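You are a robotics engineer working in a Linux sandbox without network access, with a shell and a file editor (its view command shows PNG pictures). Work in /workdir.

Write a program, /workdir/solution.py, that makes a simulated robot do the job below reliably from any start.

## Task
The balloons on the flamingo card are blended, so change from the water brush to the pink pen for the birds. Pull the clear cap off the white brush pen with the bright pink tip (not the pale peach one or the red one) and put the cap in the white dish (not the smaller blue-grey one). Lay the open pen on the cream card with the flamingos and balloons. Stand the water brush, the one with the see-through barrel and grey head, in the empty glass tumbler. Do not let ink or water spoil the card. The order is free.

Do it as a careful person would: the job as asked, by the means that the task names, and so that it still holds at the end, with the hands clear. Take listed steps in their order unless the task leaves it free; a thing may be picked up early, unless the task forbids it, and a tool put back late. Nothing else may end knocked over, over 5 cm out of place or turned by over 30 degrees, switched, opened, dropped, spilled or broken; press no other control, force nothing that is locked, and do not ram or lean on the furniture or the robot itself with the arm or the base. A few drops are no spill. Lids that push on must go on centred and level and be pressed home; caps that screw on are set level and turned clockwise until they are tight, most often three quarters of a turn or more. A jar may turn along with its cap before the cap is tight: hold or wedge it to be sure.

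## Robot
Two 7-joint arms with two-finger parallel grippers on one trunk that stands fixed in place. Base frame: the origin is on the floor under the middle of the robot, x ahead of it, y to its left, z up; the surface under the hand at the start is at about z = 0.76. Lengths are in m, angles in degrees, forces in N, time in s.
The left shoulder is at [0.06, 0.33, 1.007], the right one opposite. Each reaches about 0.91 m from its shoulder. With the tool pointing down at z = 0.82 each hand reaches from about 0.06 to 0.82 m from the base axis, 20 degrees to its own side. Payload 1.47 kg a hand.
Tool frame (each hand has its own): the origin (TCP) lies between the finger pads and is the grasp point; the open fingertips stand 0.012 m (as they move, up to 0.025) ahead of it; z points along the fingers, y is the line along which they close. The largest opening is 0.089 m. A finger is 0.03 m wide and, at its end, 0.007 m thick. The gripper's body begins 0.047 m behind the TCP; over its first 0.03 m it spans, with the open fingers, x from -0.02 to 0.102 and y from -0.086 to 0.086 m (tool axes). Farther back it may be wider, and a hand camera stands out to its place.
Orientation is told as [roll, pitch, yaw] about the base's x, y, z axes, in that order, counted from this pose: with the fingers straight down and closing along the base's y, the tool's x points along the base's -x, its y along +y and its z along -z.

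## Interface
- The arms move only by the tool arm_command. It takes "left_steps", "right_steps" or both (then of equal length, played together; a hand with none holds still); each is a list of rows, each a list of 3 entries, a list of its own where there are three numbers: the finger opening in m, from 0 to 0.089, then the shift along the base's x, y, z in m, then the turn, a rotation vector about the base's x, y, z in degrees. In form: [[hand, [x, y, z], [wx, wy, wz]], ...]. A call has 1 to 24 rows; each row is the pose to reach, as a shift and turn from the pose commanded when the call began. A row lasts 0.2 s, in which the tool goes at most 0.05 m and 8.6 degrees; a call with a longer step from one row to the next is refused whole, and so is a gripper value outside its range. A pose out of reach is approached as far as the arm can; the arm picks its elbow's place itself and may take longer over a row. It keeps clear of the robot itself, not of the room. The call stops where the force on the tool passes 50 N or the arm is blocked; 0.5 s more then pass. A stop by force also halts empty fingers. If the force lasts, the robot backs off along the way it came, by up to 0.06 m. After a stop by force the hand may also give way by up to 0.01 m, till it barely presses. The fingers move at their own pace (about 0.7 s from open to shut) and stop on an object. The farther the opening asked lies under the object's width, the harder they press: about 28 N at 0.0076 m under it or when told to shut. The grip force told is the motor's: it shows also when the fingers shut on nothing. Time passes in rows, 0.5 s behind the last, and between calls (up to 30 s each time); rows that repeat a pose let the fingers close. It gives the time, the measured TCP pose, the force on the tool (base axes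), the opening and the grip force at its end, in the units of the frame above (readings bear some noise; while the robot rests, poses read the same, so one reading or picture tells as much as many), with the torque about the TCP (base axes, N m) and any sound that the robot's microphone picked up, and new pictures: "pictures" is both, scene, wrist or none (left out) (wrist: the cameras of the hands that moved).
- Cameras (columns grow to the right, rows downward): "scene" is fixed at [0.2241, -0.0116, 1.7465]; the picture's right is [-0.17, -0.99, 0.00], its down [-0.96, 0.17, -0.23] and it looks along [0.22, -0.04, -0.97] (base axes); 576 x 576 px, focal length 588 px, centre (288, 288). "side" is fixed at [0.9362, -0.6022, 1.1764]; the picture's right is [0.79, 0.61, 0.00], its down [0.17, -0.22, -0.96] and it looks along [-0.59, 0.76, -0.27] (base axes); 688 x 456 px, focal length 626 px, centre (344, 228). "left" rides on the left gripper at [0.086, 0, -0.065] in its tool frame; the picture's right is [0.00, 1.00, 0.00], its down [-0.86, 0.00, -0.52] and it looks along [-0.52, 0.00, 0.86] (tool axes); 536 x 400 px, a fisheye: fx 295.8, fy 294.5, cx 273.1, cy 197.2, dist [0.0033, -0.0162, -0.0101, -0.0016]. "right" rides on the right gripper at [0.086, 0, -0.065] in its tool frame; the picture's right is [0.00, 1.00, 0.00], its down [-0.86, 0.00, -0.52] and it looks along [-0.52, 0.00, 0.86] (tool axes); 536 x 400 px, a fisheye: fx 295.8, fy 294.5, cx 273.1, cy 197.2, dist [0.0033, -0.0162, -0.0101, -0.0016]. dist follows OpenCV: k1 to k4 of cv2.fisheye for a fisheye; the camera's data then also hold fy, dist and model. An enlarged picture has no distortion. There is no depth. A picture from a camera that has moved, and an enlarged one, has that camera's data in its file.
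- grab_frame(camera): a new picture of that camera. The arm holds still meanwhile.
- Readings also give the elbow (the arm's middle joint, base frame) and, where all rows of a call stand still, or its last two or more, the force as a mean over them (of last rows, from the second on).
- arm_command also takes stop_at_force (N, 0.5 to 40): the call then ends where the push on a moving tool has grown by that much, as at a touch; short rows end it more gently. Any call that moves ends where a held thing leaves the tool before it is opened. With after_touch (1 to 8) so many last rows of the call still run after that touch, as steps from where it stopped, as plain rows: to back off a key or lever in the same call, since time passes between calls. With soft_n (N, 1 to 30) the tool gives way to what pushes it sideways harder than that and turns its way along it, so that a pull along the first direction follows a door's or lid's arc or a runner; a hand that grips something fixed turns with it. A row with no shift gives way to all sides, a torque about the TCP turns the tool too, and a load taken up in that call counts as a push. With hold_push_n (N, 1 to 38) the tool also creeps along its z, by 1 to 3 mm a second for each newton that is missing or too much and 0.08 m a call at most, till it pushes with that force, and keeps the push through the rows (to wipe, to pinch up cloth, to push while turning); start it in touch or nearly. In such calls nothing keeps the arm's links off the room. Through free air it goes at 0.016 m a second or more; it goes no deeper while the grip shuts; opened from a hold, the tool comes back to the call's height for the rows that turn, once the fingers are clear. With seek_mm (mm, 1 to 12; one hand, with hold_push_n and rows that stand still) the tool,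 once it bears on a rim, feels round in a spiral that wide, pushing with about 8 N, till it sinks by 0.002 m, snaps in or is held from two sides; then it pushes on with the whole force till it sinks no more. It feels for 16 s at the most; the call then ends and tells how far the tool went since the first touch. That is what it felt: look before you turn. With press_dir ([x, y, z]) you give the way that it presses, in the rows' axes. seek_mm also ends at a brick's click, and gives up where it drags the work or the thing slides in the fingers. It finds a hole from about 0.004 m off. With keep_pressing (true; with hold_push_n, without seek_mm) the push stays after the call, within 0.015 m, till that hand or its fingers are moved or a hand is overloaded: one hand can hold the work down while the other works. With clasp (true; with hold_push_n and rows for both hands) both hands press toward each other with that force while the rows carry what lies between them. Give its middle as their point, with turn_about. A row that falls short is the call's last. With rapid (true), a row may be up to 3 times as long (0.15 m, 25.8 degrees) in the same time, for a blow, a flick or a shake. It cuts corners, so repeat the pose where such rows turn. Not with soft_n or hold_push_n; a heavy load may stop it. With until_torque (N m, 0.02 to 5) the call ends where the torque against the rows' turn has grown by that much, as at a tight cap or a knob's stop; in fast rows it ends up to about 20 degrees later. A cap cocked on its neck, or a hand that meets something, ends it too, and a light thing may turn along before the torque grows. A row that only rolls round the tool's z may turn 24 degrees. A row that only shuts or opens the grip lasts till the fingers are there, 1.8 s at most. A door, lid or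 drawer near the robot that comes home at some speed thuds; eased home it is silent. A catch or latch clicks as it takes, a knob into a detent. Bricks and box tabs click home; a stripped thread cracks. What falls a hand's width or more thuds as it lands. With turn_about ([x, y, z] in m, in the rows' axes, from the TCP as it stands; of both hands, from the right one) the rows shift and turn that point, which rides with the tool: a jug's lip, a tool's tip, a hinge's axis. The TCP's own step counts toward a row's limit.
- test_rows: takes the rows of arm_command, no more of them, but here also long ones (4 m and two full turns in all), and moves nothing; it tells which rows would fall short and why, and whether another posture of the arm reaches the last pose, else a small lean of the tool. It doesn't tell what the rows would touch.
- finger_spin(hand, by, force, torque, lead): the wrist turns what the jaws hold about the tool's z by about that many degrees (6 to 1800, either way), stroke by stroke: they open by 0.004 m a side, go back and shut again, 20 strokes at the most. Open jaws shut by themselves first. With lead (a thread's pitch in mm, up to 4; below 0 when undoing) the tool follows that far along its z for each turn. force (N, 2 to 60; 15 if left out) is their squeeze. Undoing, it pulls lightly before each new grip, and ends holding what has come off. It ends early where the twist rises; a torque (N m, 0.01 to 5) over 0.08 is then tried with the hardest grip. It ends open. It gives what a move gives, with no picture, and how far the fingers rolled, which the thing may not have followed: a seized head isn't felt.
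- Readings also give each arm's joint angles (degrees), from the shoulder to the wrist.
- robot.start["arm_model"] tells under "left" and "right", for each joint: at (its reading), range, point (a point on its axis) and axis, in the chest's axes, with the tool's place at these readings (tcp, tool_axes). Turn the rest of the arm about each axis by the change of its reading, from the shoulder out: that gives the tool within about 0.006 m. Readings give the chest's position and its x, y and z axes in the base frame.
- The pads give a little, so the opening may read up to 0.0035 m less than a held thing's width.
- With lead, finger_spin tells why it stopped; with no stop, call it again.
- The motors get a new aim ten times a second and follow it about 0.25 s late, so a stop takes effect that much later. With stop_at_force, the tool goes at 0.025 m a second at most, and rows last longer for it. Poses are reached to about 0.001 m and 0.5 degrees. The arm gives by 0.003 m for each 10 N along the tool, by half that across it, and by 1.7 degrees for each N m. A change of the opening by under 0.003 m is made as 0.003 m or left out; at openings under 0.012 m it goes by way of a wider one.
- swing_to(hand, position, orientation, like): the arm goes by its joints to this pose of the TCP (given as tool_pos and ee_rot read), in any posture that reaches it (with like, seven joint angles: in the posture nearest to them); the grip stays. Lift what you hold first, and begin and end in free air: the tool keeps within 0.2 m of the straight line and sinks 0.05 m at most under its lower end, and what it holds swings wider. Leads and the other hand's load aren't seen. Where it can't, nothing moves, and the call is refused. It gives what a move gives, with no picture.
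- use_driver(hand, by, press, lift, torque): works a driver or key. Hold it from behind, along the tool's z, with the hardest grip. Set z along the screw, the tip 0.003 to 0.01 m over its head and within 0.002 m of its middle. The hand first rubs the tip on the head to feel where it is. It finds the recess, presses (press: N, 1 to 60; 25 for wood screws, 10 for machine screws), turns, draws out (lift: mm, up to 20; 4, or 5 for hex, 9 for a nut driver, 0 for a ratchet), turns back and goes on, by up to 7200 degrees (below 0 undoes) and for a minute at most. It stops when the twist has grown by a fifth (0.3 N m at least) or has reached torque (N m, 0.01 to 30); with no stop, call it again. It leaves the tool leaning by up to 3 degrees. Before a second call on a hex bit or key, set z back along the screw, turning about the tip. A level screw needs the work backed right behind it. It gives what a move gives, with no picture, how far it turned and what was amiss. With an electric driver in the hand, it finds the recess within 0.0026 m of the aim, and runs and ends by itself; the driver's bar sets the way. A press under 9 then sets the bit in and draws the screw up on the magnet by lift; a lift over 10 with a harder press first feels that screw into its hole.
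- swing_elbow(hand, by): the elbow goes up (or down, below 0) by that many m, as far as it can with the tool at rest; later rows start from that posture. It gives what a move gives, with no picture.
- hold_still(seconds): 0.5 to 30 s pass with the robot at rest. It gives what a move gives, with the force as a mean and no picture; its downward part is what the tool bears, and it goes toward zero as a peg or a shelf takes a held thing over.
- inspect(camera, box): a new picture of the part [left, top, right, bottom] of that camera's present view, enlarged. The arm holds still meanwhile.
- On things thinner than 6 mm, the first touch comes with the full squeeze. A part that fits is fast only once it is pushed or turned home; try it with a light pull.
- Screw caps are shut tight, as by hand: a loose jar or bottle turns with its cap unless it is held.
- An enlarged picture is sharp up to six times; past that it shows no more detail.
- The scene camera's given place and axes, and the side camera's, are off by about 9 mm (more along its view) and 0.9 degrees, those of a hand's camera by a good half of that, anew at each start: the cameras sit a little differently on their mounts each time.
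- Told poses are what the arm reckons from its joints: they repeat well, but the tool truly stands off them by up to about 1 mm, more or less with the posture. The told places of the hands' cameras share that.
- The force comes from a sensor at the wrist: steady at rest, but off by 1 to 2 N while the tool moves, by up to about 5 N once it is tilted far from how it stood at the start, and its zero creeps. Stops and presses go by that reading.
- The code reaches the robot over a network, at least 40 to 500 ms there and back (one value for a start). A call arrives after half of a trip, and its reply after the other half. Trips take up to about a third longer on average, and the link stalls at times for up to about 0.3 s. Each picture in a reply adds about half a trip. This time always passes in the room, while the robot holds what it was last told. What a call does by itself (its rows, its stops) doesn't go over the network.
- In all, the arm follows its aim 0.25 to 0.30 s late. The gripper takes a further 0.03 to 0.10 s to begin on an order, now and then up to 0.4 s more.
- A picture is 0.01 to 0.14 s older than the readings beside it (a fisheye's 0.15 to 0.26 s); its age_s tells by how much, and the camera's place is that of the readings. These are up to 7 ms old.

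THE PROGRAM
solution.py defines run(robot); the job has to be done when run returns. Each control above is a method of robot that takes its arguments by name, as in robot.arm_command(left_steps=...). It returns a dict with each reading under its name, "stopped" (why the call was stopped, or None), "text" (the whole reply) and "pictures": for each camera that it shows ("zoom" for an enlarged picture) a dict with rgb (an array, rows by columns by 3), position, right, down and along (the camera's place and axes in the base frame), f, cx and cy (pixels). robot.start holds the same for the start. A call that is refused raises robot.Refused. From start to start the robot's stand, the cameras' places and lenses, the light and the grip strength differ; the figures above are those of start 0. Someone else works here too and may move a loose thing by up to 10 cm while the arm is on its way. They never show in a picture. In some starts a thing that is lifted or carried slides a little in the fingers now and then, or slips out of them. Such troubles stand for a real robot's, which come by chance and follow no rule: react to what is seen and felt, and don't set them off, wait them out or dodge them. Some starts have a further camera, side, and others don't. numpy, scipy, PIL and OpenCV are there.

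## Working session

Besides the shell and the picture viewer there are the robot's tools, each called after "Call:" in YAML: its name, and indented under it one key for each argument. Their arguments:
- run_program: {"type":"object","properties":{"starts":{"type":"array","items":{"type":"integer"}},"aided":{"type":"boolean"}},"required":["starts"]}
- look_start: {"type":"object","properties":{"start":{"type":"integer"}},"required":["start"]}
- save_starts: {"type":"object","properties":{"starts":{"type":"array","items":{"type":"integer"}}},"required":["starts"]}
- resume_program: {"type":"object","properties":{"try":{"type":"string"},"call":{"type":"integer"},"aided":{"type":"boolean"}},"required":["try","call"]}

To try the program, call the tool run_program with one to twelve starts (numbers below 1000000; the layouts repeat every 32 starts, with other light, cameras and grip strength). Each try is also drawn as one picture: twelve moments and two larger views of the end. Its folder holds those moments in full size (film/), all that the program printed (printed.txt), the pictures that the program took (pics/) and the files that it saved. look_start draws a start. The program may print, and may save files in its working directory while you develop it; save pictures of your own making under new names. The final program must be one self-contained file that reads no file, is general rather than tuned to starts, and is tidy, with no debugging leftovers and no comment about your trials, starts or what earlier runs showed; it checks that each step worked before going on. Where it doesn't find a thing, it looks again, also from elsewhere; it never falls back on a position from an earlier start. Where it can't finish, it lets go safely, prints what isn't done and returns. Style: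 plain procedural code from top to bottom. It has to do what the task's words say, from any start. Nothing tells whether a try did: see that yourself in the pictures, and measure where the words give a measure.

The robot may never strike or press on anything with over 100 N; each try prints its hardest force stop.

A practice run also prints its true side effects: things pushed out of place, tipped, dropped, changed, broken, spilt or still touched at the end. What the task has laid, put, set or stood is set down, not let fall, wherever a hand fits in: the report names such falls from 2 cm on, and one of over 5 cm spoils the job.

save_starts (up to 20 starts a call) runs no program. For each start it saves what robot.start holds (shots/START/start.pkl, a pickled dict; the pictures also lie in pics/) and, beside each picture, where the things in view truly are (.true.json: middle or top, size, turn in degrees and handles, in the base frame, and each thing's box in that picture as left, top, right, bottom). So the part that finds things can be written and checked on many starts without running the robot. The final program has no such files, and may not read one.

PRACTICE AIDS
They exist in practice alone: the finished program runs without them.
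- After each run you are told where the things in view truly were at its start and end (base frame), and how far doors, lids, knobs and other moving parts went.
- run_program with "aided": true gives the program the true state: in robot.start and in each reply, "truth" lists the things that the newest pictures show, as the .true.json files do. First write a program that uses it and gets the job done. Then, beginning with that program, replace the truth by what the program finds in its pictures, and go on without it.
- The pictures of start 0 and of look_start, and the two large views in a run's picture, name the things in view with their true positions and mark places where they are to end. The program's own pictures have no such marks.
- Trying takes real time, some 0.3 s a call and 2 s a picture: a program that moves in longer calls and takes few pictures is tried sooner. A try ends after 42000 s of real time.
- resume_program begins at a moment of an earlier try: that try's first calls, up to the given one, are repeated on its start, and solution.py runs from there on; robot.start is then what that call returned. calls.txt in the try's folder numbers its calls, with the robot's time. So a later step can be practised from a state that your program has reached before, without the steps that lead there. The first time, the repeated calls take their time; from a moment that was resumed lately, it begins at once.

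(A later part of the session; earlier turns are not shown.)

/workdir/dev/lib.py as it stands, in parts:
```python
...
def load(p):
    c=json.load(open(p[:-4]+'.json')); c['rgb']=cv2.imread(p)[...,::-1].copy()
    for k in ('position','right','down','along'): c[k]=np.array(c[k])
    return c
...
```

View /workdir/start0/pics/000_scene.png

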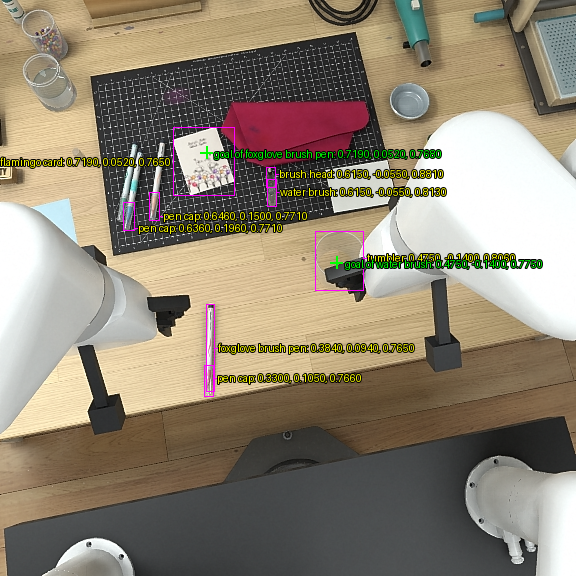

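View /workdir/runs/017_start0/film.png

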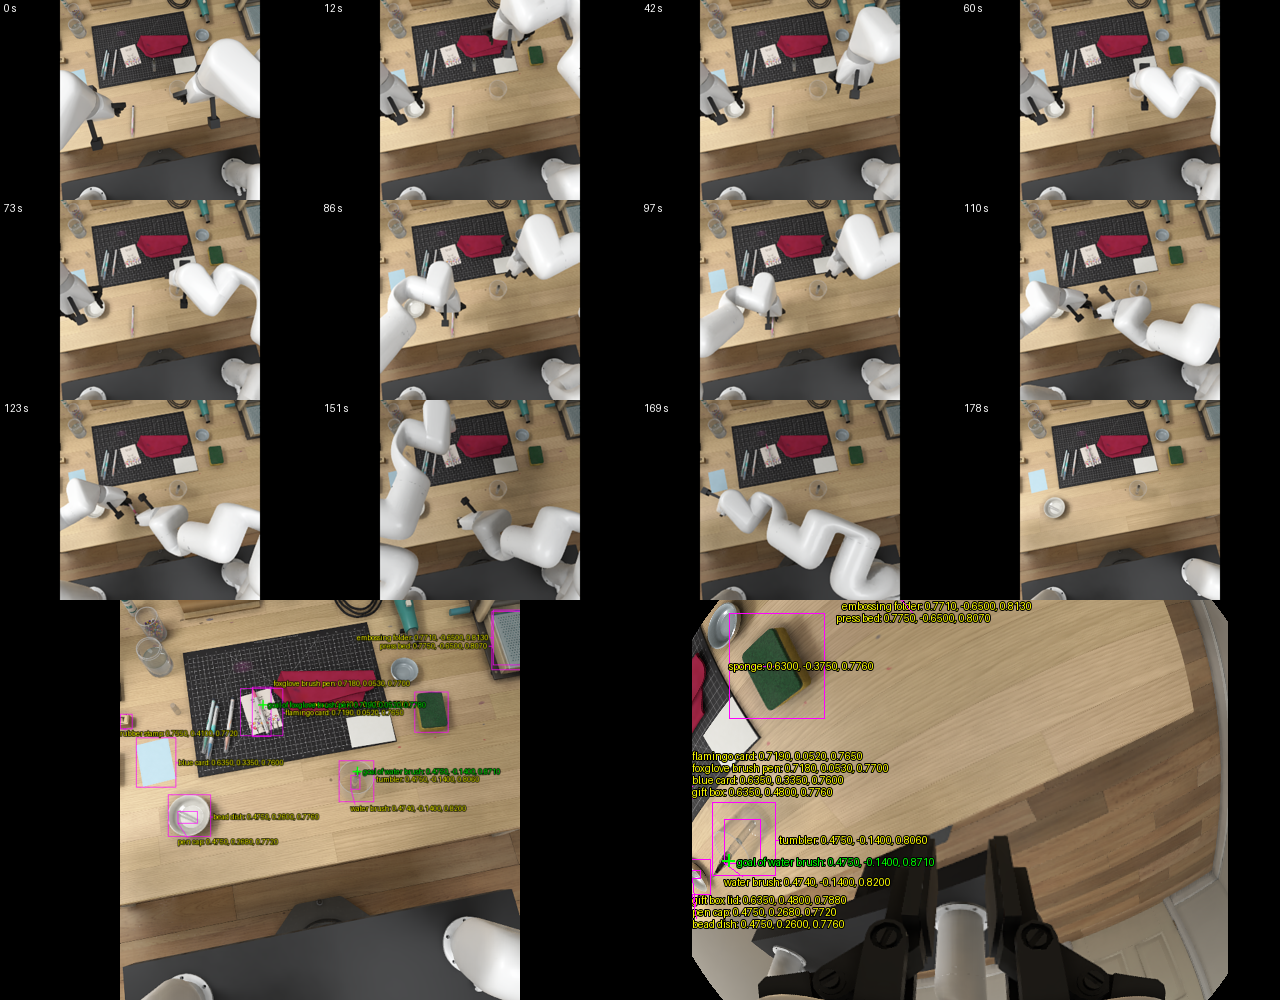

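Call:
run_program:
  starts: [100,101,102,103,104,105,106,107,108,109,110,111]

```text
start 100: the program ran to its end; ended at 186 s after 91 calls; force stops 0; side effects: none; picture: runs/018_start100/film.png
truly, at the start (base frame, m): foxglove brush pen middle [0.434, 0.094, 0.765], turned -90.0 degrees; flamingo card middle [0.769, 0.052, 0.765], its own corners [[0.707, 0.085, 0.765], [0.718, 0.003, 0.765], [0.83, 0.019, 0.765], [0.819, 0.1, 0.765]], 100% lying open; water brush middle [0.665, -0.055, 0.813], turned -90.0 degrees; tumbler middle [0.525, -0.14, 0.806], turned -90.0 degrees; brush head middle [0.665, -0.055, 0.881], turned -90.0 degrees; pen cap middle [0.38, 0.105, 0.766], turned -90.0 degrees; bead dish middle [0.525, 0.26, 0.776], turned -90.0 degrees; blank white card middle [0.667, -0.216, 0.765], its own corners [[0.625, -0.272, 0.765], [0.707, -0.273, 0.765], [0.709, -0.16, 0.765], [0.627, -0.159, 0.765]], 100% lying open
truly, at the end (base frame, m): foxglove brush pen middle [0.769, 0.052, 0.77], turned -157.0 degrees; flamingo card middle [0.769, 0.052, 0.765], its own corners [[0.707, 0.085, 0.765], [0.718, 0.003, 0.765], [0.831, 0.019, 0.765], [0.819, 0.1, 0.765]], 100% lying open; water brush middle [0.524, -0.142, 0.82], turned -89.0 degrees; tumbler middle [0.525, -0.14, 0.806], turned -90.0 degrees; gift box lid middle [0.685, 0.48, 0.788], turned -94.0 degrees; gift box middle [0.685, 0.48, 0.776], turned -94.0 degrees; sponge middle [0.68, -0.375, 0.776]; pen cap middle [0.53, 0.267, 0.772], turned 142.0 degrees; bead dish middle [0.525, 0.26, 0.776], turned -90.0 degrees; blue card middle [0.685, 0.335, 0.76], its own corners [[0.626, 0.372, 0.76], [0.631, 0.29, 0.76], [0.744, 0.298, 0.76], [0.739, 0.38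, 0.76]], 100% lying open; brush head middle [0.524, -0.142, 0.888], turned -89.0 degrees

start 101: the program ran to its end; ended at 171 s after 91 calls; force stops 0; side effects: none; picture: runs/018_start101/film.png
truly, at the start (base frame, m): foxglove brush pen middle [0.384, 0.094, 0.765], turned -90.0 degrees; flamingo card middle [0.719, 0.052, 0.765], its own corners [[0.657, 0.085, 0.765], [0.668, 0.003, 0.765], [0.78, 0.019, 0.765], [0.769, 0.1, 0.765]], 100% lying open; water brush middle [0.615, -0.055, 0.813], turned -90.0 degrees; tumbler middle [0.475, -0.14, 0.806], turned -90.0 degrees; pen cap middle [0.33, 0.105, 0.766], turned -90.0 degrees; brush head middle [0.615, -0.055, 0.881], turned -90.0 degrees; bead dish middle [0.475, 0.26, 0.776], turned -90.0 degrees; blank white card middle [0.617, -0.216, 0.765], its own corners [[0.575, -0.272, 0.765], [0.657, -0.273, 0.765], [0.659, -0.16, 0.765], [0.577, -0.159, 0.765]], 100% lying open; pen cap middle [0.636, 0.196, 0.771], turned -105.0 degrees; pen cap middle [0.646, 0.15, 0.771], turned -103.0 degrees; pen cap middle [0.653, 0.204, 0.771], turned 72.0 degrees
truly, at the end (base frame, m): foxglove brush pen middle [0.719, 0.051, 0.77], turned -144.0 degrees; flamingo card middle [0.719, 0.052, 0.765], its own corners [[0.657, 0.085, 0.765], [0.669, 0.003, 0.765], [0.781, 0.019, 0.765], [0.769, 0.1, 0.765]], 100% lying open; water brush middle [0.473, -0.141, 0.82], turned -90.0 degrees; tumbler middle [0.475, -0.14, 0.806], turned -90.0 degrees; gift box lid middle [0.635, 0.48, 0.788], turned -94.0 degrees; gift box middle [0.635, 0.48, 0.776], turned -94.0 degrees; sponge middle [0.63, -0.375, 0.776]; pen cap middle [0.479, 0.267, 0.772], turned 145.0 degrees; bead dish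 middle [0.475, 0.26, 0.776], turned -90.0 degrees; blue card middle [0.635, 0.335, 0.76], its own corners [[0.576, 0.372, 0.76], [0.581, 0.29, 0.76], [0.694, 0.298, 0.76], [0.689, 0.38, 0.76]], 100% lying open; embossing folder middle [0.771, -0.65, 0.813], turned to -0.0 degrees (shut 0.0, open 104.0); rubber stamp middle [0.755, 0.56, 0.772], turned -86.0 degrees; rubber stamp middle [0.755, 0.485, 0.772], turned -91.0 degrees; press bed middle [0.775, -0.65, 0.807], slid to 0.0 (shut 0.0, open 0.235); measuring jug middle [0.77, 0.73, 0.832], turned 10.0 degrees; rubber stamp middle [0.755, 0.41, 0.772], turned -96.0 degrees
truly, parts that move: embossing folder turns from 0 (shut) to 104 (open) degrees: -0 at the start, -0 to -0 on the way, -0 at the end; press bed slides from 0 (shut) to 235 (open) mm: 0 at the start, 0 to 0 on the way, 0 at the end

start 102: the program ran to its end; ended at 191 s after 94 calls; force stops 0; side effects: none; picture: runs/018_start102/film.png
truly, at the start (base frame, m): foxglove brush pen middle [0.434, 0.044, 0.765], turned -90.0 degrees; flamingo card middle [0.769, 0.002, 0.765], its own corners [[0.707, 0.035, 0.765], [0.718, -0.047, 0.765], [0.83, -0.031, 0.765], [0.819, 0.05, 0.765]], 100% lying open; water brush middle [0.665, -0.105, 0.813], turned -90.0 degrees; tumbler middle [0.525, -0.19, 0.806], turned -90.0 degrees; pen cap middle [0.38, 0.055, 0.766], turned -90.0 degrees; bead dish middle [0.525, 0.21, 0.776], turned -90.0 degrees; brush head middle [0.665, -0.105, 0.881], turned -90.0 degrees; pen cap middle [0.686, 0.146, 0.771], turned -105.0 degrees; pen cap middle [0.696, 0.1, 0.771], turned -103.0 degrees; pen cap middle [0.703, 0.154, 0.771], turned 72.0 degrees
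truly, at the end (base frame, m): foxglove brush pen middle [0.768, 0.002, 0.77], turned -164.0 degrees; flamingo card middle [0.769, 0.002, 0.765], its own corners [[0.707, 0.035, 0.765], [0.718, -0.047, 0.765], [0.831, -0.031, 0.765], [0.819, 0.05, 0.765]], 100% lying open; water brush middle [0.525, -0.191, 0.82], turned -89.0 degrees; tumbler middle [0.525, -0.19, 0.806], turned -90.0 degrees; gift box lid middle [0.685, 0.43, 0.788], turned -94.0 degrees; sponge middle [0.68, -0.425, 0.776]; gift box middle [0.685, 0.43, 0.776], turned -94.0 degrees; brush head middle [0.525, -0.191, 0.888], turned -89.0 degrees; pen cap middle [0.53, 0.215, 0.772], turned 141.0 degrees; bead dish middle [0.526, 0.21, 0.776], turned -90.0 degrees
['the left hand fell short of a pose', 'the left hand fell short of a pose', 'the left hand fell short of a pose']

start 103: the program ran to its end; ended at 186 s after 91 calls; force stops 0; side effects: none; picture: runs/018_start103/film.png
truly, at the start (base frame, m): foxglove brush pen middle [0.384, 0.044, 0.765], turned -90.0 degrees; flamingo card middle [0.719, 0.002, 0.765], its own corners [[0.657, 0.035, 0.765], [0.668, -0.047, 0.765], [0.78, -0.031, 0.765], [0.769, 0.05, 0.765]], 100% lying open; water brush middle [0.615, -0.105, 0.813], turned -90.0 degrees; tumbler middle [0.475, -0.19, 0.806], turned -90.0 degrees; brush head middle [0.615, -0.105, 0.881], turned -90.0 degrees; pen cap middle [0.33, 0.055, 0.766], turned -90.0 degrees; bead dish middle [0.475, 0.21, 0.776], turned -90.0 degrees; blank white card middle [0.617, -0.266, 0.765], its own corners [[0.575, -0.322, 0.765], [0.657, -0.323, 0.765], [0.659, -0.21, 0.765], [0.577, -0.209, 0.765]], 100% lying open; sponge middle [0.63, -0.425, 0.776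]; pen cap middle [0.636, 0.146, 0.771], turned -105.0 degrees; pen cap middle [0.646, 0.1, 0.771], turned -103.0 degrees; pen cap middle [0.653, 0.154, 0.771], turned 72.0 degrees
truly, at the end (base frame, m): foxglove brush pen middle [0.721, 0.004, 0.77], turned -179.0 degrees; flamingo card middle [0.719, 0.002, 0.765], its own corners [[0.657, 0.035, 0.765], [0.669, -0.047, 0.765], [0.781, -0.031, 0.765], [0.769, 0.05, 0.765]], 100% lying open; water brush middle [0.474, -0.191, 0.82], turned -90.0 degrees; tumbler middle [0.475, -0.19, 0.806], turned -90.0 degrees; gift box lid middle [0.635, 0.43, 0.788], turned -94.0 degrees; sponge middle [0.63, -0.425, 0.776]; gift box middle [0.635, 0.43, 0.776], turned -94.0 degrees; brush head middle [0.474, -0.191, 0.888], turned -90.0 degrees; measuring jug middle [0.77, 0.68, 0.832], turned 10.0 degrees; rubber stamp middle [0.755, 0.51, 0.772], turned -86.0 degrees; embossing folder middle [0.771, -0.7, 0.813], turned to -0.0 degrees (shut 0.0, open 104.0); rubber stamp middle [0.755, 0.435, 0.772], turned -91.0 degrees; press bed middle [0.775, -0.7, 0.807], slid to 0.0 (shut 0.0, open 0.235); blue card middle [0.635, 0.285, 0.76], its own corners [[0.576, 0.322, 0.76], [0.581, 0.24, 0.76], [0.694, 0.248, 0.76], [0.689, 0.33, 0.76]], 100% lying open; pen cap middle [0.48, 0.217, 0.772], turned 143.0 degrees; blank white card middle [0.617, -0.266, 0.765], its own corners [[0.575, -0.322, 0.765], [0.657, -0.323, 0.765], [0.659, -0.21, 0.765], [0.577, -0.209, 0.765]], 100% lying open
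truly, parts that move: embossing folder turns from 0 (shut) to 104 (open) degrees: -0 at the start, -0 to -0 on the way, -0 at the end; press bed slides from 0 (shut) to 235 (open) mm: 0 at the start, 0 to 0 on the way, 0 at the end

start 104: the program ran to its end; ended at 162 s after 90 calls; force stops 0; side effects: bead dish was pushed out of place; picture: runs/018_start104/film.png
truly, at the start (base frame, m): foxglove brush pen middle [0.434, 0.144, 0.765], turned -90.0 degrees; flamingo card middle [0.769, 0.102, 0.765], its own corners [[0.707, 0.135, 0.765], [0.718, 0.053, 0.765], [0.83, 0.069, 0.765], [0.819, 0.15, 0.765]], 100% lying open; water brush middle [0.665, -0.005, 0.813], turned -90.0 degrees; tumbler middle [0.525, -0.09, 0.806], turned -90.0 degrees; pen cap middle [0.38, 0.155, 0.766], turned -90.0 degrees; brush head middle [0.665, -0.005, 0.881], turned -90.0 degrees; bead dish middle [0.525, 0.31, 0.776], turned -90.0 degrees
truly, at the end (base frame, m): foxglove brush pen middle [0.769, 0.103, 0.77], turned 176.0 degrees; flamingo card middle [0.769, 0.102, 0.765], its own corners [[0.707, 0.135, 0.765], [0.719, 0.053, 0.765], [0.831, 0.069, 0.765], [0.819, 0.15, 0.765]], 100% lying open; water brush middle [0.524, -0.093, 0.82], turned -90.0 degrees; tumbler middle [0.525, -0.09, 0.806], turned -90.0 degrees; pen cap middle [0.546, 0.345, 0.785], turned -168.0 degrees; bead dish middle [0.574, 0.394, 0.776], turned -87.0 degrees; blue card middle [0.685, 0.385, 0.76], its own corners [[0.626, 0.422, 0.76], [0.631, 0.34, 0.76], [0.744, 0.348, 0.76], [0.739, 0.43, 0.76]], 100% lying open; pen cap middle [0.686, 0.246, 0.771], turned -105.0 degrees; pen cap middle [0.703, 0.254, 0.771], turned 72.0 degrees; pen cap middle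 [0.696, 0.2, 0.771], turned -103.0 degrees; gift box lid middle [0.685, 0.53, 0.788], turned -94.0 degrees; harbour brush pen middle [0.739, 0.23, 0.77], turned -105.0 degrees; gift box middle [0.685, 0.53, 0.776], turned -94.0 degrees; lagoon brush pen middle [0.756, 0.237, 0.77], turned 72.0 degrees; melon brush pen middle [0.749, 0.186, 0.77], turned -103.0 degrees; water brush cap middle [0.81, 0.315, 0.78], turned -90.0 degrees
Not done: put cap in dish (the right hand fell short of a pose).
['the right hand fell short of a pose', 'the right hand fell short of a pose', 'the right hand fell short of a pose', 'the right hand fell short of a pose', 'the right hand fell short of a pose']

start 105: the program ran to its end; ended at 198 s after 91 calls; force stops 0; side effects: none; picture: runs/018_start105/film.png
truly, at the start (base frame, m): foxglove brush pen middle [0.434, 0.094, 0.765], turned -90.0 degrees; flamingo card middle [0.769, 0.052, 0.765], its own corners [[0.707, 0.085, 0.765], [0.718, 0.004, 0.765], [0.83, 0.019, 0.765], [0.819, 0.1, 0.765]], 100% lying open; water brush middle [0.665, -0.055, 0.813], turned -90.0 degrees; tumbler middle [0.525, -0.14, 0.806], turned -90.0 degrees; pen cap middle [0.38, 0.105, 0.766], turned -90.0 degrees; bead dish middle [0.525, 0.26, 0.776], turned -90.0 degrees; brush head middle [0.665, -0.055, 0.881], turned -90.0 degrees
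truly, at the end (base frame, m): foxglove brush pen middle [0.767, 0.053, 0.77], turned -162.0 degrees; flamingo card middle [0.769, 0.052, 0.765], its own corners [[0.707, 0.085, 0.765], [0.719, 0.004, 0.765], [0.831, 0.019, 0.765], [0.819, 0.1, 0.765]], 100% lying open; water brush middle [0.524, -0.139, 0.82], turned -90.0 degrees; tumbler middle [0.525, -0.14, 0.806], turned -90.0 degrees; gift box lid middle [0.685, 0.48, 0.788], turned -94.0 degrees; gift box middle [0.685, 0.48, 0.776], turned -94.0 degrees; sponge middle [0.68, -0.375, 0.776]; pen cap middle [0.53, 0.266, 0.772], turned 144.0 degrees; bead dish middle [0.525, 0.26, 0.776], turned -90.0 degrees; blue card middle [0.685, 0.335, 0.76], its own corners [[0.626, 0.372, 0.76], [0.631, 0.29, 0.76], [0.744, 0.298, 0.76], [0.739, 0.38, 0.76]], 100% lying open; rubber stamp middle [0.805, 0.56, 0.772], turned -86.0 degrees

start 106: the program ran to its end; ended at 183 s after 91 calls; force stops 0; side effects: none; picture: runs/018_start106/film.png
truly, at the start (base frame, m): foxglove brush pen middle [0.384, 0.094, 0.765], turned -90.0 degrees; flamingo card middle [0.719, 0.052, 0.765], its own corners [[0.657, 0.085, 0.765], [0.668, 0.003, 0.765], [0.78, 0.019, 0.765], [0.769, 0.1, 0.765]], 100% lying open; water brush middle [0.615, -0.055, 0.813], turned -90.0 degrees; tumbler middle [0.475, -0.14, 0.806], turned -90.0 degrees; brush head middle [0.615, -0.055, 0.881], turned -90.0 degrees; pen cap middle [0.33, 0.105, 0.766], turned -90.0 degrees; bead dish middle [0.475, 0.26, 0.776], turned -90.0 degrees; blank white card middle [0.617, -0.216, 0.765], its own corners [[0.575, -0.272, 0.765], [0.657, -0.273, 0.765], [0.659, -0.16, 0.765], [0.577, -0.159, 0.765]], 100% lying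 open
truly, at the end (base frame, m): foxglove brush pen middle [0.719, 0.052, 0.77], turned -171.0 degrees; flamingo card middle [0.719, 0.052, 0.765], its own corners [[0.657, 0.085, 0.765], [0.668, 0.003, 0.765], [0.781, 0.019, 0.765], [0.769, 0.1, 0.765]], 100% lying open; water brush middle [0.474, -0.139, 0.82], turned -90.0 degrees; tumbler middle [0.475, -0.14, 0.806], turned -90.0 degrees; gift box lid middle [0.635, 0.48, 0.788], turned -94.0 degrees; gift box middle [0.635, 0.48, 0.776], turned -94.0 degrees; sponge middle [0.63, -0.375, 0.776]; pen cap middle [0.479, 0.266, 0.772], turned 146.0 degrees; bead dish middle [0.475, 0.26, 0.776], turned -90.0 degrees; blue card middle [0.635, 0.335, 0.76], its own corners [[0.576, 0.372, 0.76], [0.581, 0.29, 0.76], [0.694, 0.298, 0.76], [0.689, 0.38, 0.76]], 100% lying open; rubber stamp middle [0.755, 0.56, 0.772], turned -86.0 degrees; embossing folder middle [0.771, -0.65, 0.813], turned to -0.0 degrees (shut 0.0, open 104.0); rubber stamp middle [0.755, 0.485, 0.772], turned -91.0 degrees; press bed middle [0.775, -0.65, 0.807], slid to 0.0 (shut 0.0, open 0.235); measuring jug middle [0.77, 0.73, 0.832], turned 10.0 degrees; rubber stamp middle [0.755, 0.41, 0.772], turned -96.0 degrees
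truly, parts that move: embossing folder turns from 0 (shut) to 104 (open) degrees: -0 at the start, -0 to -0 on the way, -0 at the end; press bed slides from 0 (shut) to 235 (open) mm: 0 at the start, 0 to 0 on the way, 0 at the end

start 107: the program ran to its end; ended at 166 s after 94 calls; force stops 0; side effects: none; picture: runs/018_start107/film.png
truly, at the start (base frame, m): foxglove brush pen middle [0.434, 0.044, 0.765], turned -90.0 degrees; flamingo card middle [0.769, 0.002, 0.765], its own corners [[0.707, 0.035, 0.765], [0.718, -0.047, 0.765], [0.83, -0.031, 0.765], [0.819, 0.05, 0.765]], 100% lying open; water brush middle [0.665, -0.105, 0.813], turned -90.0 degrees; tumbler middle [0.525, -0.19, 0.806], turned -90.0 degrees; pen cap middle [0.38, 0.055, 0.766], turned -90.0 degrees; brush head middle [0.665, -0.105, 0.881], turned -90.0 degrees; bead dish middle [0.525, 0.21, 0.776], turned -90.0 degrees; blank white card middle [0.667, -0.266, 0.765], its own corners [[0.625, -0.322, 0.765], [0.707, -0.323, 0.765], [0.709, -0.21, 0.765], [0.627, -0.209, 0.765]], 100% lying open; sponge middle [0.68, -0.425, 0.776]
truly, at the end (base frame, m): foxglove brush pen middle [0.77, 0.003, 0.77], turned 156.0 degrees; flamingo card middle [0.769, 0.002, 0.765], its own corners [[0.707, 0.035, 0.765], [0.718, -0.047, 0.765], [0.831, -0.031, 0.765], [0.819, 0.05, 0.765]], 100% lying open; water brush middle [0.524, -0.189, 0.82], turned -90.0 degrees; tumbler middle [0.525, -0.19, 0.806], turned -90.0 degrees; gift box lid middle [0.685, 0.43, 0.788], turned -94.0 degrees; sponge middle [0.68, -0.425, 0.776]; gift box middle [0.685, 0.43, 0.776], turned -94.0 degrees; brush head middle [0.524, -0.189, 0.888], turned -90.0 degrees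; pen cap middle [0.532, 0.215, 0.772], turned 142.0 degrees; measuring jug middle [0.82, 0.68, 0.832], turned 10.0 degrees; bead dish middle [0.525, 0.21, 0.776], turned -90.0 degrees
['the left hand fell short of a pose', 'the left hand fell short of a pose', 'the left hand fell short of a pose']

start 108: the program ran to its end; ended at 170 s after 91 calls; force stops 0; side effects: none; picture: runs/018_start108/film.png
truly, at the start (base frame, m): foxglove brush pen middle [0.384, 0.044, 0.765], turned -90.0 degrees; flamingo card middle [0.719, 0.002, 0.765], its own corners [[0.657, 0.035, 0.765], [0.668, -0.047, 0.765], [0.78, -0.031, 0.765], [0.769, 0.05, 0.765]], 100% lying open; water brush middle [0.615, -0.105, 0.813], turned -90.0 degrees; tumbler middle [0.475, -0.19, 0.806], turned -90.0 degrees; pen cap middle [0.33, 0.055, 0.766], turned -90.0 degrees; bead dish middle [0.475, 0.21, 0.776], turned -90.0 degrees; brush head middle [0.615, -0.105, 0.881], turned -90.0 degrees; pen cap middle [0.636, 0.146, 0.771], turned -105.0 degrees; pen cap middle [0.646, 0.1, 0.771], turned -103.0 degrees; pen cap middle [0.653, 0.154, 0.771], turned 72.0 degrees
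truly, at the end (base frame, m): foxglove brush pen middle [0.719, 0.002, 0.77], turned -166.0 degrees; flamingo card middle [0.719, 0.002, 0.765], its own corners [[0.657, 0.035, 0.765], [0.668, -0.046, 0.765], [0.781, -0.031, 0.765], [0.769, 0.05, 0.765]], 100% lying open; water brush middle [0.472, -0.189, 0.82], turned -90.0 degrees; tumbler middle [0.475, -0.19, 0.806], turned -90.0 degrees; gift box lid middle [0.635, 0.43, 0.788], turned -94.0 degrees; sponge middle [0.63, -0.425, 0.776]; gift box middle [0.635, 0.43, 0.776], turned -94.0 degrees; brush head middle [0.472, -0.189, 0.888], turned -90.0 degrees; embossing folder middle [0.771, -0.7, 0.813], turned to -0.0 degrees (shut 0.0, open 104.0); rubber stamp middle [0.755, 0.435, 0.772], turned -91.0 degrees; press bed middle [0.775, -0.7, 0.807], slid to 0.0 (shut 0.0, open 0.235); blue card middle [0.635, 0.285, 0.76], its own corners [[0.576, 0.322, 0.76], [0.581, 0.24, 0.76], [0.694, 0.248, 0.76], [0.689, 0.33, 0.76]], 100% lying open; blank white card middle [0.617, -0.266, 0.765], its own corners [[0.575, -0.322, 0.765], [0.657, -0.323, 0.765], [0.659, -0.21, 0.765], [0.577, -0.209, 0.765]], 100% lying open; pen cap middle [0.479, 0.216, 0.772], turned 143.0 degrees; bead dish middle [0.475, 0.21, 0.776], turned -90.0 degrees; ink mixing dish middle [0.755, -0.385, 0.773], turned -90.0 degrees
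truly, parts that move: embossing folder turns from 0 (shut) to 104 (open) degrees: -0 at the start, -0 to -0 on the way, -0 at the end; press bed slides from 0 (shut) to 235 (open) mm: 0 at the start, 0 to 0 on the way, 0 at the end

start 109: the program ran to its end; ended at 170 s after 91 calls; force stops 0; side effects: none; picture: runs/018_start109/film.png
truly, at the start (base frame, m): foxglove brush pen middle [0.434, 0.144, 0.765], turned -90.0 degrees; flamingo card middle [0.769, 0.102, 0.765], its own corners [[0.707, 0.135, 0.765], [0.718, 0.053, 0.765], [0.83, 0.069, 0.765], [0.819, 0.15, 0.765]], 100% lying open; water brush middle [0.665, -0.005, 0.813], turned -90.0 degrees; tumbler middle [0.525, -0.09, 0.806], turned -90.0 degrees; brush head middle [0.665, -0.005, 0.881], turned -90.0 degrees; pen cap middle [0.38, 0.155, 0.766], turned -90.0 degrees; blank white card middle [0.667, -0.166, 0.765], its own corners [[0.625, -0.222, 0.765], [0.707, -0.223, 0.765], [0.709, -0.11, 0.765], [0.627, -0.109, 0.765]], 100% lying open
truly, at the end (base frame, m): foxglove brush pen middle [0.77, 0.103, 0.77], turned 173.0 degrees; flamingo card middle [0.769, 0.102, 0.765], its own corners [[0.707, 0.135, 0.765], [0.718, 0.053, 0.765], [0.831, 0.069, 0.765], [0.819, 0.15, 0.765]], 100% lying open; water brush middle [0.525, -0.091, 0.82], turned -90.0 degrees; tumbler middle [0.525, -0.09, 0.806], turned -90.0 degrees; gift box lid middle [0.685, 0.53, 0.788], turned -94.0 degrees; gift box middle [0.685, 0.53, 0.776], turned -94.0 degrees; pen cap middle [0.528, 0.316, 0.772], turned 145.0 degrees; bead dish middle [0.525, 0.31, 0.776], turned -90.0 degrees; blue card middle [0.685, 0.385, 0.76], its own corners [[0.626, 0.422, 0.76], [0.631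, 0.34, 0.76], [0.744, 0.348, 0.76], [0.739, 0.43, 0.76]], 100% lying open; sponge middle [0.68, -0.325, 0.776]; embossing folder middle [0.821, -0.6, 0.813], turned to -0.0 degrees (shut 0.0, open 104.0); press bed middle [0.825, -0.6, 0.807], slid to 0.0 (shut 0.0, open 0.235); rubber stamp middle [0.805, 0.535, 0.772], turned -91.0 degrees
truly, parts that move: embossing folder turns from 0 (shut) to 104 (open) degrees: -0 at the start, -0 to -0 on the way, -0 at the end; press bed slides from 0 (shut) to 235 (open) mm: 0 at the start, 0 to 0 on the way, 0 at the end

start 110: the program ran to its end; ended at 271 s after 132 calls; force stops 0; side effects: none; picture: runs/018_start110/film.png
truly, at the start (base frame, m): foxglove brush pen middle [0.434, 0.094, 0.765], turned -90.0 degrees; flamingo card middle [0.769, 0.052, 0.765], its own corners [[0.707, 0.085, 0.765], [0.718, 0.003, 0.765], [0.83, 0.019, 0.765], [0.819, 0.1, 0.765]], 100% lying open; water brush middle [0.665, -0.055, 0.813], turned -90.0 degrees; tumbler middle [0.525, -0.14, 0.806], turned -90.0 degrees; brush head middle [0.665, -0.055, 0.881], turned -90.0 degrees; pen cap middle [0.38, 0.105, 0.766], turned -90.0 degrees; bead dish middle [0.525, 0.26, 0.776], turned -90.0 degrees; blank white card middle [0.667, -0.216, 0.765], its own corners [[0.625, -0.272, 0.765], [0.707, -0.273, 0.765], [0.709, -0.16, 0.765], [0.627, -0.159, 0.765]], 100% lying open; sponge middle [0.68, -0.375, 0.776]
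truly, at the end (base frame, m): foxglove brush pen middle [0.497, 0.104, 0.766], turned -53.0 degrees; flamingo card middle [0.769, 0.052, 0.765], its own corners [[0.707, 0.085, 0.765], [0.718, 0.003, 0.765], [0.83, 0.019, 0.765], [0.819, 0.1, 0.765]], 100% lying open; water brush middle [0.523, -0.14, 0.82], turned -90.0 degrees; tumbler middle [0.525, -0.14, 0.806], turned -90.0 degrees; gift box lid middle [0.685, 0.48, 0.788], turned -94.0 degrees; gift box middle [0.685, 0.48, 0.776], turned -94.0 degrees; sponge middle [0.68, -0.375, 0.776]; bead dish middle [0.525, 0.26, 0.776], turned -90.0 degrees; blue card middle [0.685, 0.335, 0.76], its own corners [[0.626, 0.372, 0.76], [0.631, 0.29, 0.76], [0.744, 0.298, 0.76], [0.739, 0.38, 0.76]], 100% lying open; brush head middle [0.523, -0.14, 0.888], turned -90.0 degrees
Not done: pull cap off (the cap held and the fingers slid).
Not done: lay pen on card (the cap is still on).
Not done: put cap in dish (the cap is still on).
['the cap held and the fingers slid', 'the right hand fell short of a pose', 'the cap held and the fingers slid', 'the right hand fell short of a pose', 'the cap held and the fingers slid', 'the right hand fell short of a pose', 'the cap held and the fingers slid', 'the right hand fell short of a pose']

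start 111: the program ran to its end; ended at 179 s after 91 calls; force stops 0; side effects: none; picture: runs/018_start111/film.png
truly, at the start (base frame, m): foxglove brush pen middle [0.384, 0.094, 0.765], turned -90.0 degrees; flamingo card middle [0.719, 0.052, 0.765], its own corners [[0.657, 0.085, 0.765], [0.668, 0.003, 0.765], [0.78, 0.019, 0.765], [0.769, 0.1, 0.765]], 100% lying open; water brush middle [0.615, -0.055, 0.813], turned -90.0 degrees; tumbler middle [0.475, -0.14, 0.806], turned -90.0 degrees; pen cap middle [0.33, 0.105, 0.766], turned -90.0 degrees; brush head middle [0.615, -0.055, 0.881], turned -90.0 degrees; bead dish middle [0.475, 0.26, 0.776], turned -90.0 degrees; blank white card middle [0.617, -0.216, 0.765], its own corners [[0.575, -0.272, 0.765], [0.657, -0.273, 0.765], [0.659, -0.16, 0.765], [0.577, -0.159, 0.765]], 100% lying open; pen cap middle [0.646, 0.15, 0.771], turned -103.0 degrees
truly, at the end (base frame, m): foxglove brush pen middle [0.719, 0.052, 0.77], turned -166.0 degrees; flamingo card middle [0.719, 0.052, 0.765], its own corners [[0.657, 0.085, 0.765], [0.668, 0.004, 0.765], [0.781, 0.019, 0.765], [0.769, 0.1, 0.765]], 100% lying open; water brush middle [0.474, -0.142, 0.82], turned -90.0 degrees; tumbler middle [0.475, -0.14, 0.806], turned -90.0 degrees; gift box lid middle [0.635, 0.48, 0.788], turned -94.0 degrees; gift box middle [0.635, 0.48, 0.776], turned -94.0 degrees; sponge middle [0.63, -0.375, 0.776]; pen cap middle [0.481, 0.265, 0.772], turned 145.0 degrees; bead dish middle [0.475, 0.26, 0.776], turned -90.0 degrees; blue card middle [0.635, 0.335, 0.76], its own corners [[0.576, 0.372, 0.76], [0.581, 0.29, 0.76], [0.694, 0.298, 0.76], [0.689, 0.38, 0.76]], 100% lying open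; embossing folder middle [0.771, -0.65, 0.813], turned to -0.0 degrees (shut 0.0, open 104.0); press bed middle [0.775, -0.65, 0.807], slid to 0.0 (shut 0.0, open 0.235); rubber stamp middle [0.755, 0.41, 0.772], turned -96.0 degrees; brush head middle [0.474, -0.142, 0.888], turned -90.0 degrees
truly, parts that move: embossing folder turns from 0 (shut) to 104 (open) degrees: -0 at the start, -0 to -0 on the way, -0 at the end; press bed slides from 0 (shut) to 235 (open) mm: 0 at the start, 0 to 0 on the way, 0 at the end
```

```bash
cd /workdir; for s in 104; do echo "== $s"; awk '/pull_cap_off/{f=1} f' runs/018_start$s/log.txt | cut -c1-130; done; for s in 102; do echo "== $s"; awk '/pull_cap_off/{f=1} f' runs/018_start$s/log.txt | cut -c1-130 | head -24; done; echo == 110; grep -E "grasp|pull|!!|==" runs/018_start110/log.txt | cut -c1-130 | head -30
```

```text
== 104
120.0 == pull_cap_off None
122.1   left [0.617 0.152 0.818] [-145.   20.   -0.]  e 0.6 [ -10   47   32   80   -8   71 -126] 0.01 
126.1   left [0.617 0.152 0.819] [-18.  20.   0.]  e 0.7 [ 21  23  -3 120   3  16  -3] 0.01 
128.6   left [0.748 0.098 0.817] [ 8. 20. -0.]  e 1.3 [ 31  50 -15  77   3  37  29] 0.01 
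129.7 fit card_shape 1 0.77 [0.769 0.103 0.765] 8.0
132.5   left [0.754 0.1   0.818] [ 8. 20.  0.]  e 0.3 [ 30  51 -15  74   3  39  29] 0.01 
134.6   left [0.754 0.1   0.796] [ 8. 20.  0.]  e 0.5 [ 31  53 -15  75   2  36  30] 0.01 
138.5   left [0.754 0.1   0.869] [ 8. 20. -0.]  e 0.9 [ 31  47 -15  73   2  44  28] 0.0168 
139.6 fit pen_shape 1 0.95 [0.769 0.104 0.767] 8.0
139.6 == lay_pen_on_card None
144.0   left [0.754 0.1   1.001] [ 8. 20. -0.]  e 0.9 [ 29  42 -15  58   1  63  27] 0.0168 
146.0   left [0.45 0.55 1.05] [56.  0. -0.]  e 0.4 [-28  -6  -1 110   0  76  26] 0.0168 
148.5   right [0.44  0.15  0.834] [54. 25. -0.]  e 0.6 [ 66  26 -13 118  22  13 -19] 0.0116 
151.1   right [0.521 0.308 0.836] [54. 25.  0.]  e 1.0 [ 62  59 -13  60  17  38  -8] 0.0116 
152.3 fit dish_shape 1 0.92 [0.558 0.367 0.791] 0.0
153.9 !! move the right hand fell short of a pose 
153.9 == put_cap_in_dish the right hand fell short of a pose
153.9 == back_off None
154.8 !! move the right hand fell short of a pose 
154.8 == put_cap_in_dish the right hand fell short of a pose
154.8 == back_off None
155.9 !! move the right hand fell short of a pose 
155.9 == put_cap_in_dish the right hand fell short of a pose
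155.9 == back_off None
156.7 !! move the right hand fell short of a pose 
156.7 == put_cap_in_dish the right hand fell short of a pose
156.7 == back_off None
157.8   right [0.54  0.338 0.835] [54. 25. -0.]  e 1.0 [56 77 -9 25  9 53 -2] 0.0116 
159.3   right [0.54  0.337 0.825] [54. 25. -0.] T e 45.1 [56 75 -5 30  6 49 -1] 0.012 
162.4 !! move the right hand fell short of a pose 
162.4 !! swing the right hand fell short of a pose 
162.4 == let_go the right hand fell short of a pose
162.4 == let_go None
== 102
131.9 == pull_cap_off None
134.1   left [0.617 0.051 0.818] [-145.   20.   -0.]  e 0.5 [  15   49    9   70   10   73 -127] 0.0099 
138.3   left [0.617 0.052 0.819] [-25.  20.   0.]  e 0.8 [ 47  31 -21 110  23  22 -15] 0.0099 
140.8   left [ 0.75  -0.003  0.817] [ 7. 20.  0.]  e 1.1 [ 45  65 -33  54  22  51  28] 0.0099 
142.2 fit card_shape 1 0.77 [0.769 0.001 0.765] 7.0
145.5   left [ 0.754 -0.     0.818] [ 7. 20.  0.]  e 0.5 [ 44  66 -33  52  22  51  28] 0.0099 
147.7   left [ 0.754 -0.001  0.797] [ 7. 20. -0.]  e 0.4 [ 44  67 -32  54  22  48  28] 0.0099 
151.8   left [ 0.754 -0.001  0.87 ] [ 7. 20. -0.]  e 0.3 [ 43  62 -33  50  20  57  29] 0.0167 
153.1 fit pen_shape 1 0.96 [0.769 0.002 0.767] 6.0
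153.1 == lay_pen_on_card None
157.6 !! move the left hand fell short of a pose 
157.6 !! swing the left hand fell short of a pose 
157.6 == put_cap_in_dish the left hand fell short of a pose
158.8 !! move the left hand fell short of a pose 
158.8 == back_off the left hand fell short of a pose
160.2 !! move the left hand fell short of a pose 
160.2 !! swing the left hand fell short of a pose 
160.2 == put_cap_in_dish the left hand fell short of a pose
163.0   left [0.748 0.002 0.999] [ 7. 21. -0.]  e 2.6 [ 34  61 -22  26   9  77  33] 0.0167 
163.0 == back_off None
165.8   left [0.45  0.55  1.051] [62. -0. -0.]  e 0.7 [-22  -6  -7 110  -1  76  33] 0.0167 
168.2   right [0.44  0.051 0.835] [49. 25.  0.]  e 0.7 [ 62  15 -14 134  27   8 -26] 0.0124 
171.0   right [0.525 0.208 0.835] [49. 25. -0.]  e 0.7 [ 63  42 -16  90  21  25 -13] 0.0124 
172.3 fit dish_shape 1 0.6 [0.526 0.211 0.791] 0.0
== 110
57.2 grasp brush 0.0144 21.2 [-0.2, 1.0, -0.4]
81.0 == stand_brush_in_tumbler None
108.7 grasp pen 0.0101 21.1 [0.0, 0.2, -0.1]
126.5 grasp cap 0.0125 21.2 [0.2, 0.6, -0.6]
131.7 grasp pen 0.0101 21.0 [0.0, 0.6, 0.4]
134.1 pull 0.03 18.0 None None {'left': 'pen', 'right': 'cap'}
136.6 pull 0.008 14.6 None None {'left': 'pen', 'right': 'cap'}
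139.1 pull 0.008 20.0 None None {'left': 'pen', 'right': 'cap'}
142.2 == pull_cap_off the cap held and the fingers slid
144.5 !! move the right hand fell short of a pose 
144.5 == back_off the right hand fell short of a pose
163.6 grasp cap 0.0125 21.2 [0.6, -1.2, -0.8]
168.6 grasp pen 0.0101 20.8 [0.0, 1.1, 0.7]
171.1 pull 0.03 15.8 None None {'left': 'pen', 'right': 'cap'}
173.5 pull 0.008 16.7 None None {'left': 'pen', 'right': 'cap'}
176.0 pull 0.008 18.1 None None {'left': 'pen', 'right': 'cap'}
179.2 == pull_cap_off the cap held and the fingers slid
181.3 !! move the right hand fell short of a pose 
181.3 == back_off the right hand fell short of a pose
200.2 grasp cap 0.0125 20.7 [1.4, -1.0, -1.0]
205.2 grasp pen 0.0101 21.3 [-0.2, 0.8, 0.5]
207.7 pull 0.03 16.6 None None {'left': 'pen', 'right': 'cap'}
210.2 pull 0.008 16.3 None None {'left': 'pen', 'right': 'cap'}
212.6 pull 0.008 17.3 None None {'left': 'pen', 'right': 'cap'}
215.9 == pull_cap_off the cap held and the fingers slid
218.1 !! move the right hand fell short of a pose 
218.1 == back_off the right hand fell short of a pose
237.2 grasp cap 0.0125 21.4 [1.0, -0.2, -0.9]
242.0 grasp pen 0.0101 20.4 [0.4, 0.6, 0.7]
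244.4 pull 0.03 16.7 None None {'left': 'pen', 'right': 'cap'}
```

View /workdir/runs/018_start104/film.png

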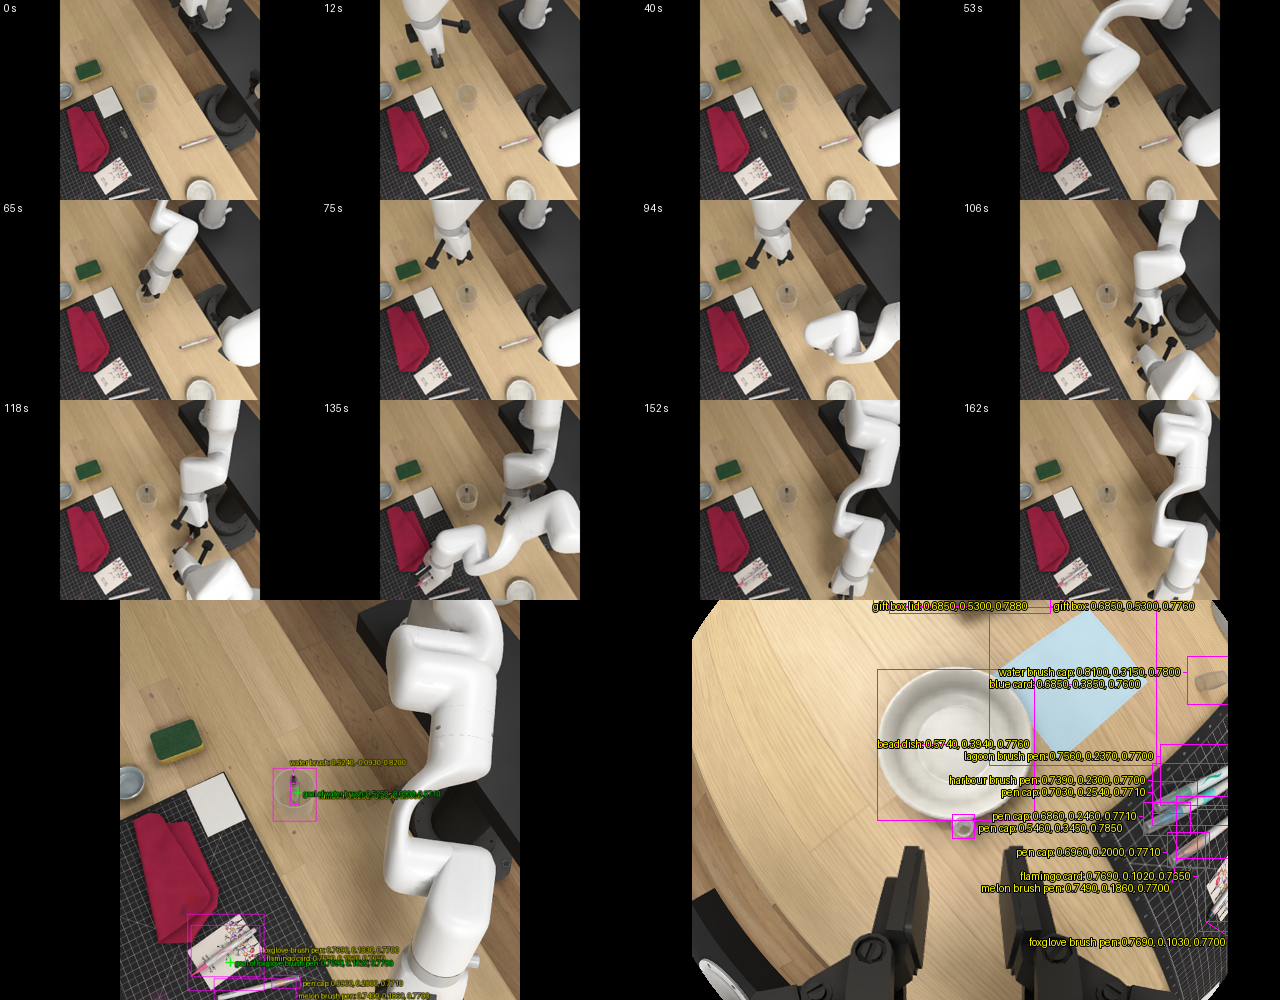

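```bash
cd /workdir && cat > dev/vw.py <<'EOF'
# vw.py run_folder t0 t1 [scale] : montage of logged wrist views
import sys,pickle,cv2,numpy as np
ims=[]
a=sys.argv[1:]
scale=1.0
if a[0].startswith('s='): scale=float(a[0][2:]); a=a[1:]
while a:
    d,t0,t1=a[0],float(a[1]),float(a[2]); a=a[3:]
    for t,h,p,sh,op in pickle.load(open(f'/workdir/runs/{d}/views.pkl','rb')):
        if t0<=t<=t1:
            im=cv2.resize(p['rgb'][...,::-1].copy(),None,fx=scale,fy=scale,interpolation=cv2.INTER_AREA)
            cv2.putText(im,f'{d[4:]} {t} {h}',(5,15),0,0.5,(0,255,255),1); ims.append(im)
c=min(len(ims),max(1,int(1650/ims[0].shape[1])))
while len(ims)%c: ims.append(0*ims[0])
cv2.imwrite('/workdir/view/v.png',np.vstack([np.hstack(ims[i:i+c]) for i in range(0,len(ims),c)]))
EOF
python3 dev/vw.py 018_start104 100 160; grep -E "grasp|pull |pen_tip" runs/018_start10[0-9]/log.txt runs/018_start111/log.txt | grep -v brush | cut -c11-110 | grep -E "cap |pull 0.03|tip"
```

```text
tart100/log.txt:115.9 fit pen_tip_shape 1 0.96 [0.495 0.087 0.794] -6.0
tart100/log.txt:121.5 grasp cap 0.012 27.9 [-0.3, -0.2, 0.0]
tart100/log.txt:128.7 pull 0.03 -0.2 pop None {'left': 'pen', 'right': 'cap'}
tart101/log.txt:107.0 fit pen_tip_shape 1 0.96 [0.445 0.089 0.793] -7.0
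tart101/log.txt:111.8 grasp cap 0.0124 28.1 [0.2, -0.6, 0.4]
tart101/log.txt:118.5 pull 0.03 -0.3 pop None {'left': 'pen', 'right': 'cap'}
tart102/log.txt:116.8 fit pen_tip_shape 1 0.96 [0.493 0.042 0.803] 6.0
tart102/log.txt:122.2 grasp cap 0.0124 28.1 [-0.2, -2.0, 0.1]
tart102/log.txt:129.6 pull 0.03 -0.7 pop None {'left': 'pen', 'right': 'cap'}
tart103/log.txt:115.1 fit pen_tip_shape 1 0.96 [0.447 0.037 0.793] -6.0
tart103/log.txt:120.8 grasp cap 0.0124 27.6 [0.4, -0.9, -0.5]
tart103/log.txt:128.0 pull 0.03 0.3 pop None {'left': 'pen', 'right': 'cap'}
tart104/log.txt:106.8 fit pen_tip_shape 1 0.96 [0.494 0.142 0.803] 6.0
tart104/log.txt:111.3 grasp cap 0.0124 27.8 [0.6, -2.1, 0.3]
tart104/log.txt:117.8 pull 0.03 -0.1 pop None {'left': 'pen', 'right': 'cap'}
tart105/log.txt:123.5 fit pen_tip_shape 1 0.96 [0.491 0.092 0.802] 6.0
tart105/log.txt:129.6 grasp cap 0.0124 27.1 [-0.1, 0.6, 0.4]
tart105/log.txt:137.1 pull 0.03 0.2 pop None {'left': 'pen', 'right': 'cap'}
tart106/log.txt:114.6 fit pen_tip_shape 1 0.96 [0.446 0.093 0.802] 6.0
tart106/log.txt:120.0 grasp cap 0.0122 28.1 [1.4, -2.3, 0.3]
tart106/log.txt:127.0 pull 0.03 0.3 pop None {'left': 'pen', 'right': 'cap'}
tart107/log.txt:102.0 fit pen_tip_shape 1 0.96 [0.496 0.037 0.792] -6.0
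tart107/log.txt:106.5 grasp cap 0.0122 28.4 [0.3, -1.3, 0.9]
tart107/log.txt:113.1 pull 0.03 0.4 pop None {'left': 'pen', 'right': 'cap'}
tart108/log.txt:106.5 fit pen_tip_shape 1 0.96 [0.442 0.042 0.803] 6.0
tart108/log.txt:111.3 grasp cap 0.0124 21.7 [1.3, -2.4, 0.8]
tart108/log.txt:118.0 pull 0.03 0.3 pop None {'left': 'pen', 'right': 'cap'}
tart109/log.txt:105.2 fit pen_tip_shape 1 0.96 [0.497 0.137 0.794] -7.0
tart109/log.txt:110.1 grasp cap 0.0123 28.7 [0.0, 0.2, 0.2]
tart109/log.txt:116.7 pull 0.03 0.1 pop None {'left': 'pen', 'right': 'cap'}
tart111/log.txt:111.5 fit pen_tip_shape 1 0.96 [0.447 0.087 0.795] -5.0
tart111/log.txt:116.6 grasp cap 0.0125 27.8 [0.3, -1.2, 0.5]
tart111/log.txt:124.5 pull 0.03 -0.2 pop None {'left': 'pen', 'right': 'cap'}
```

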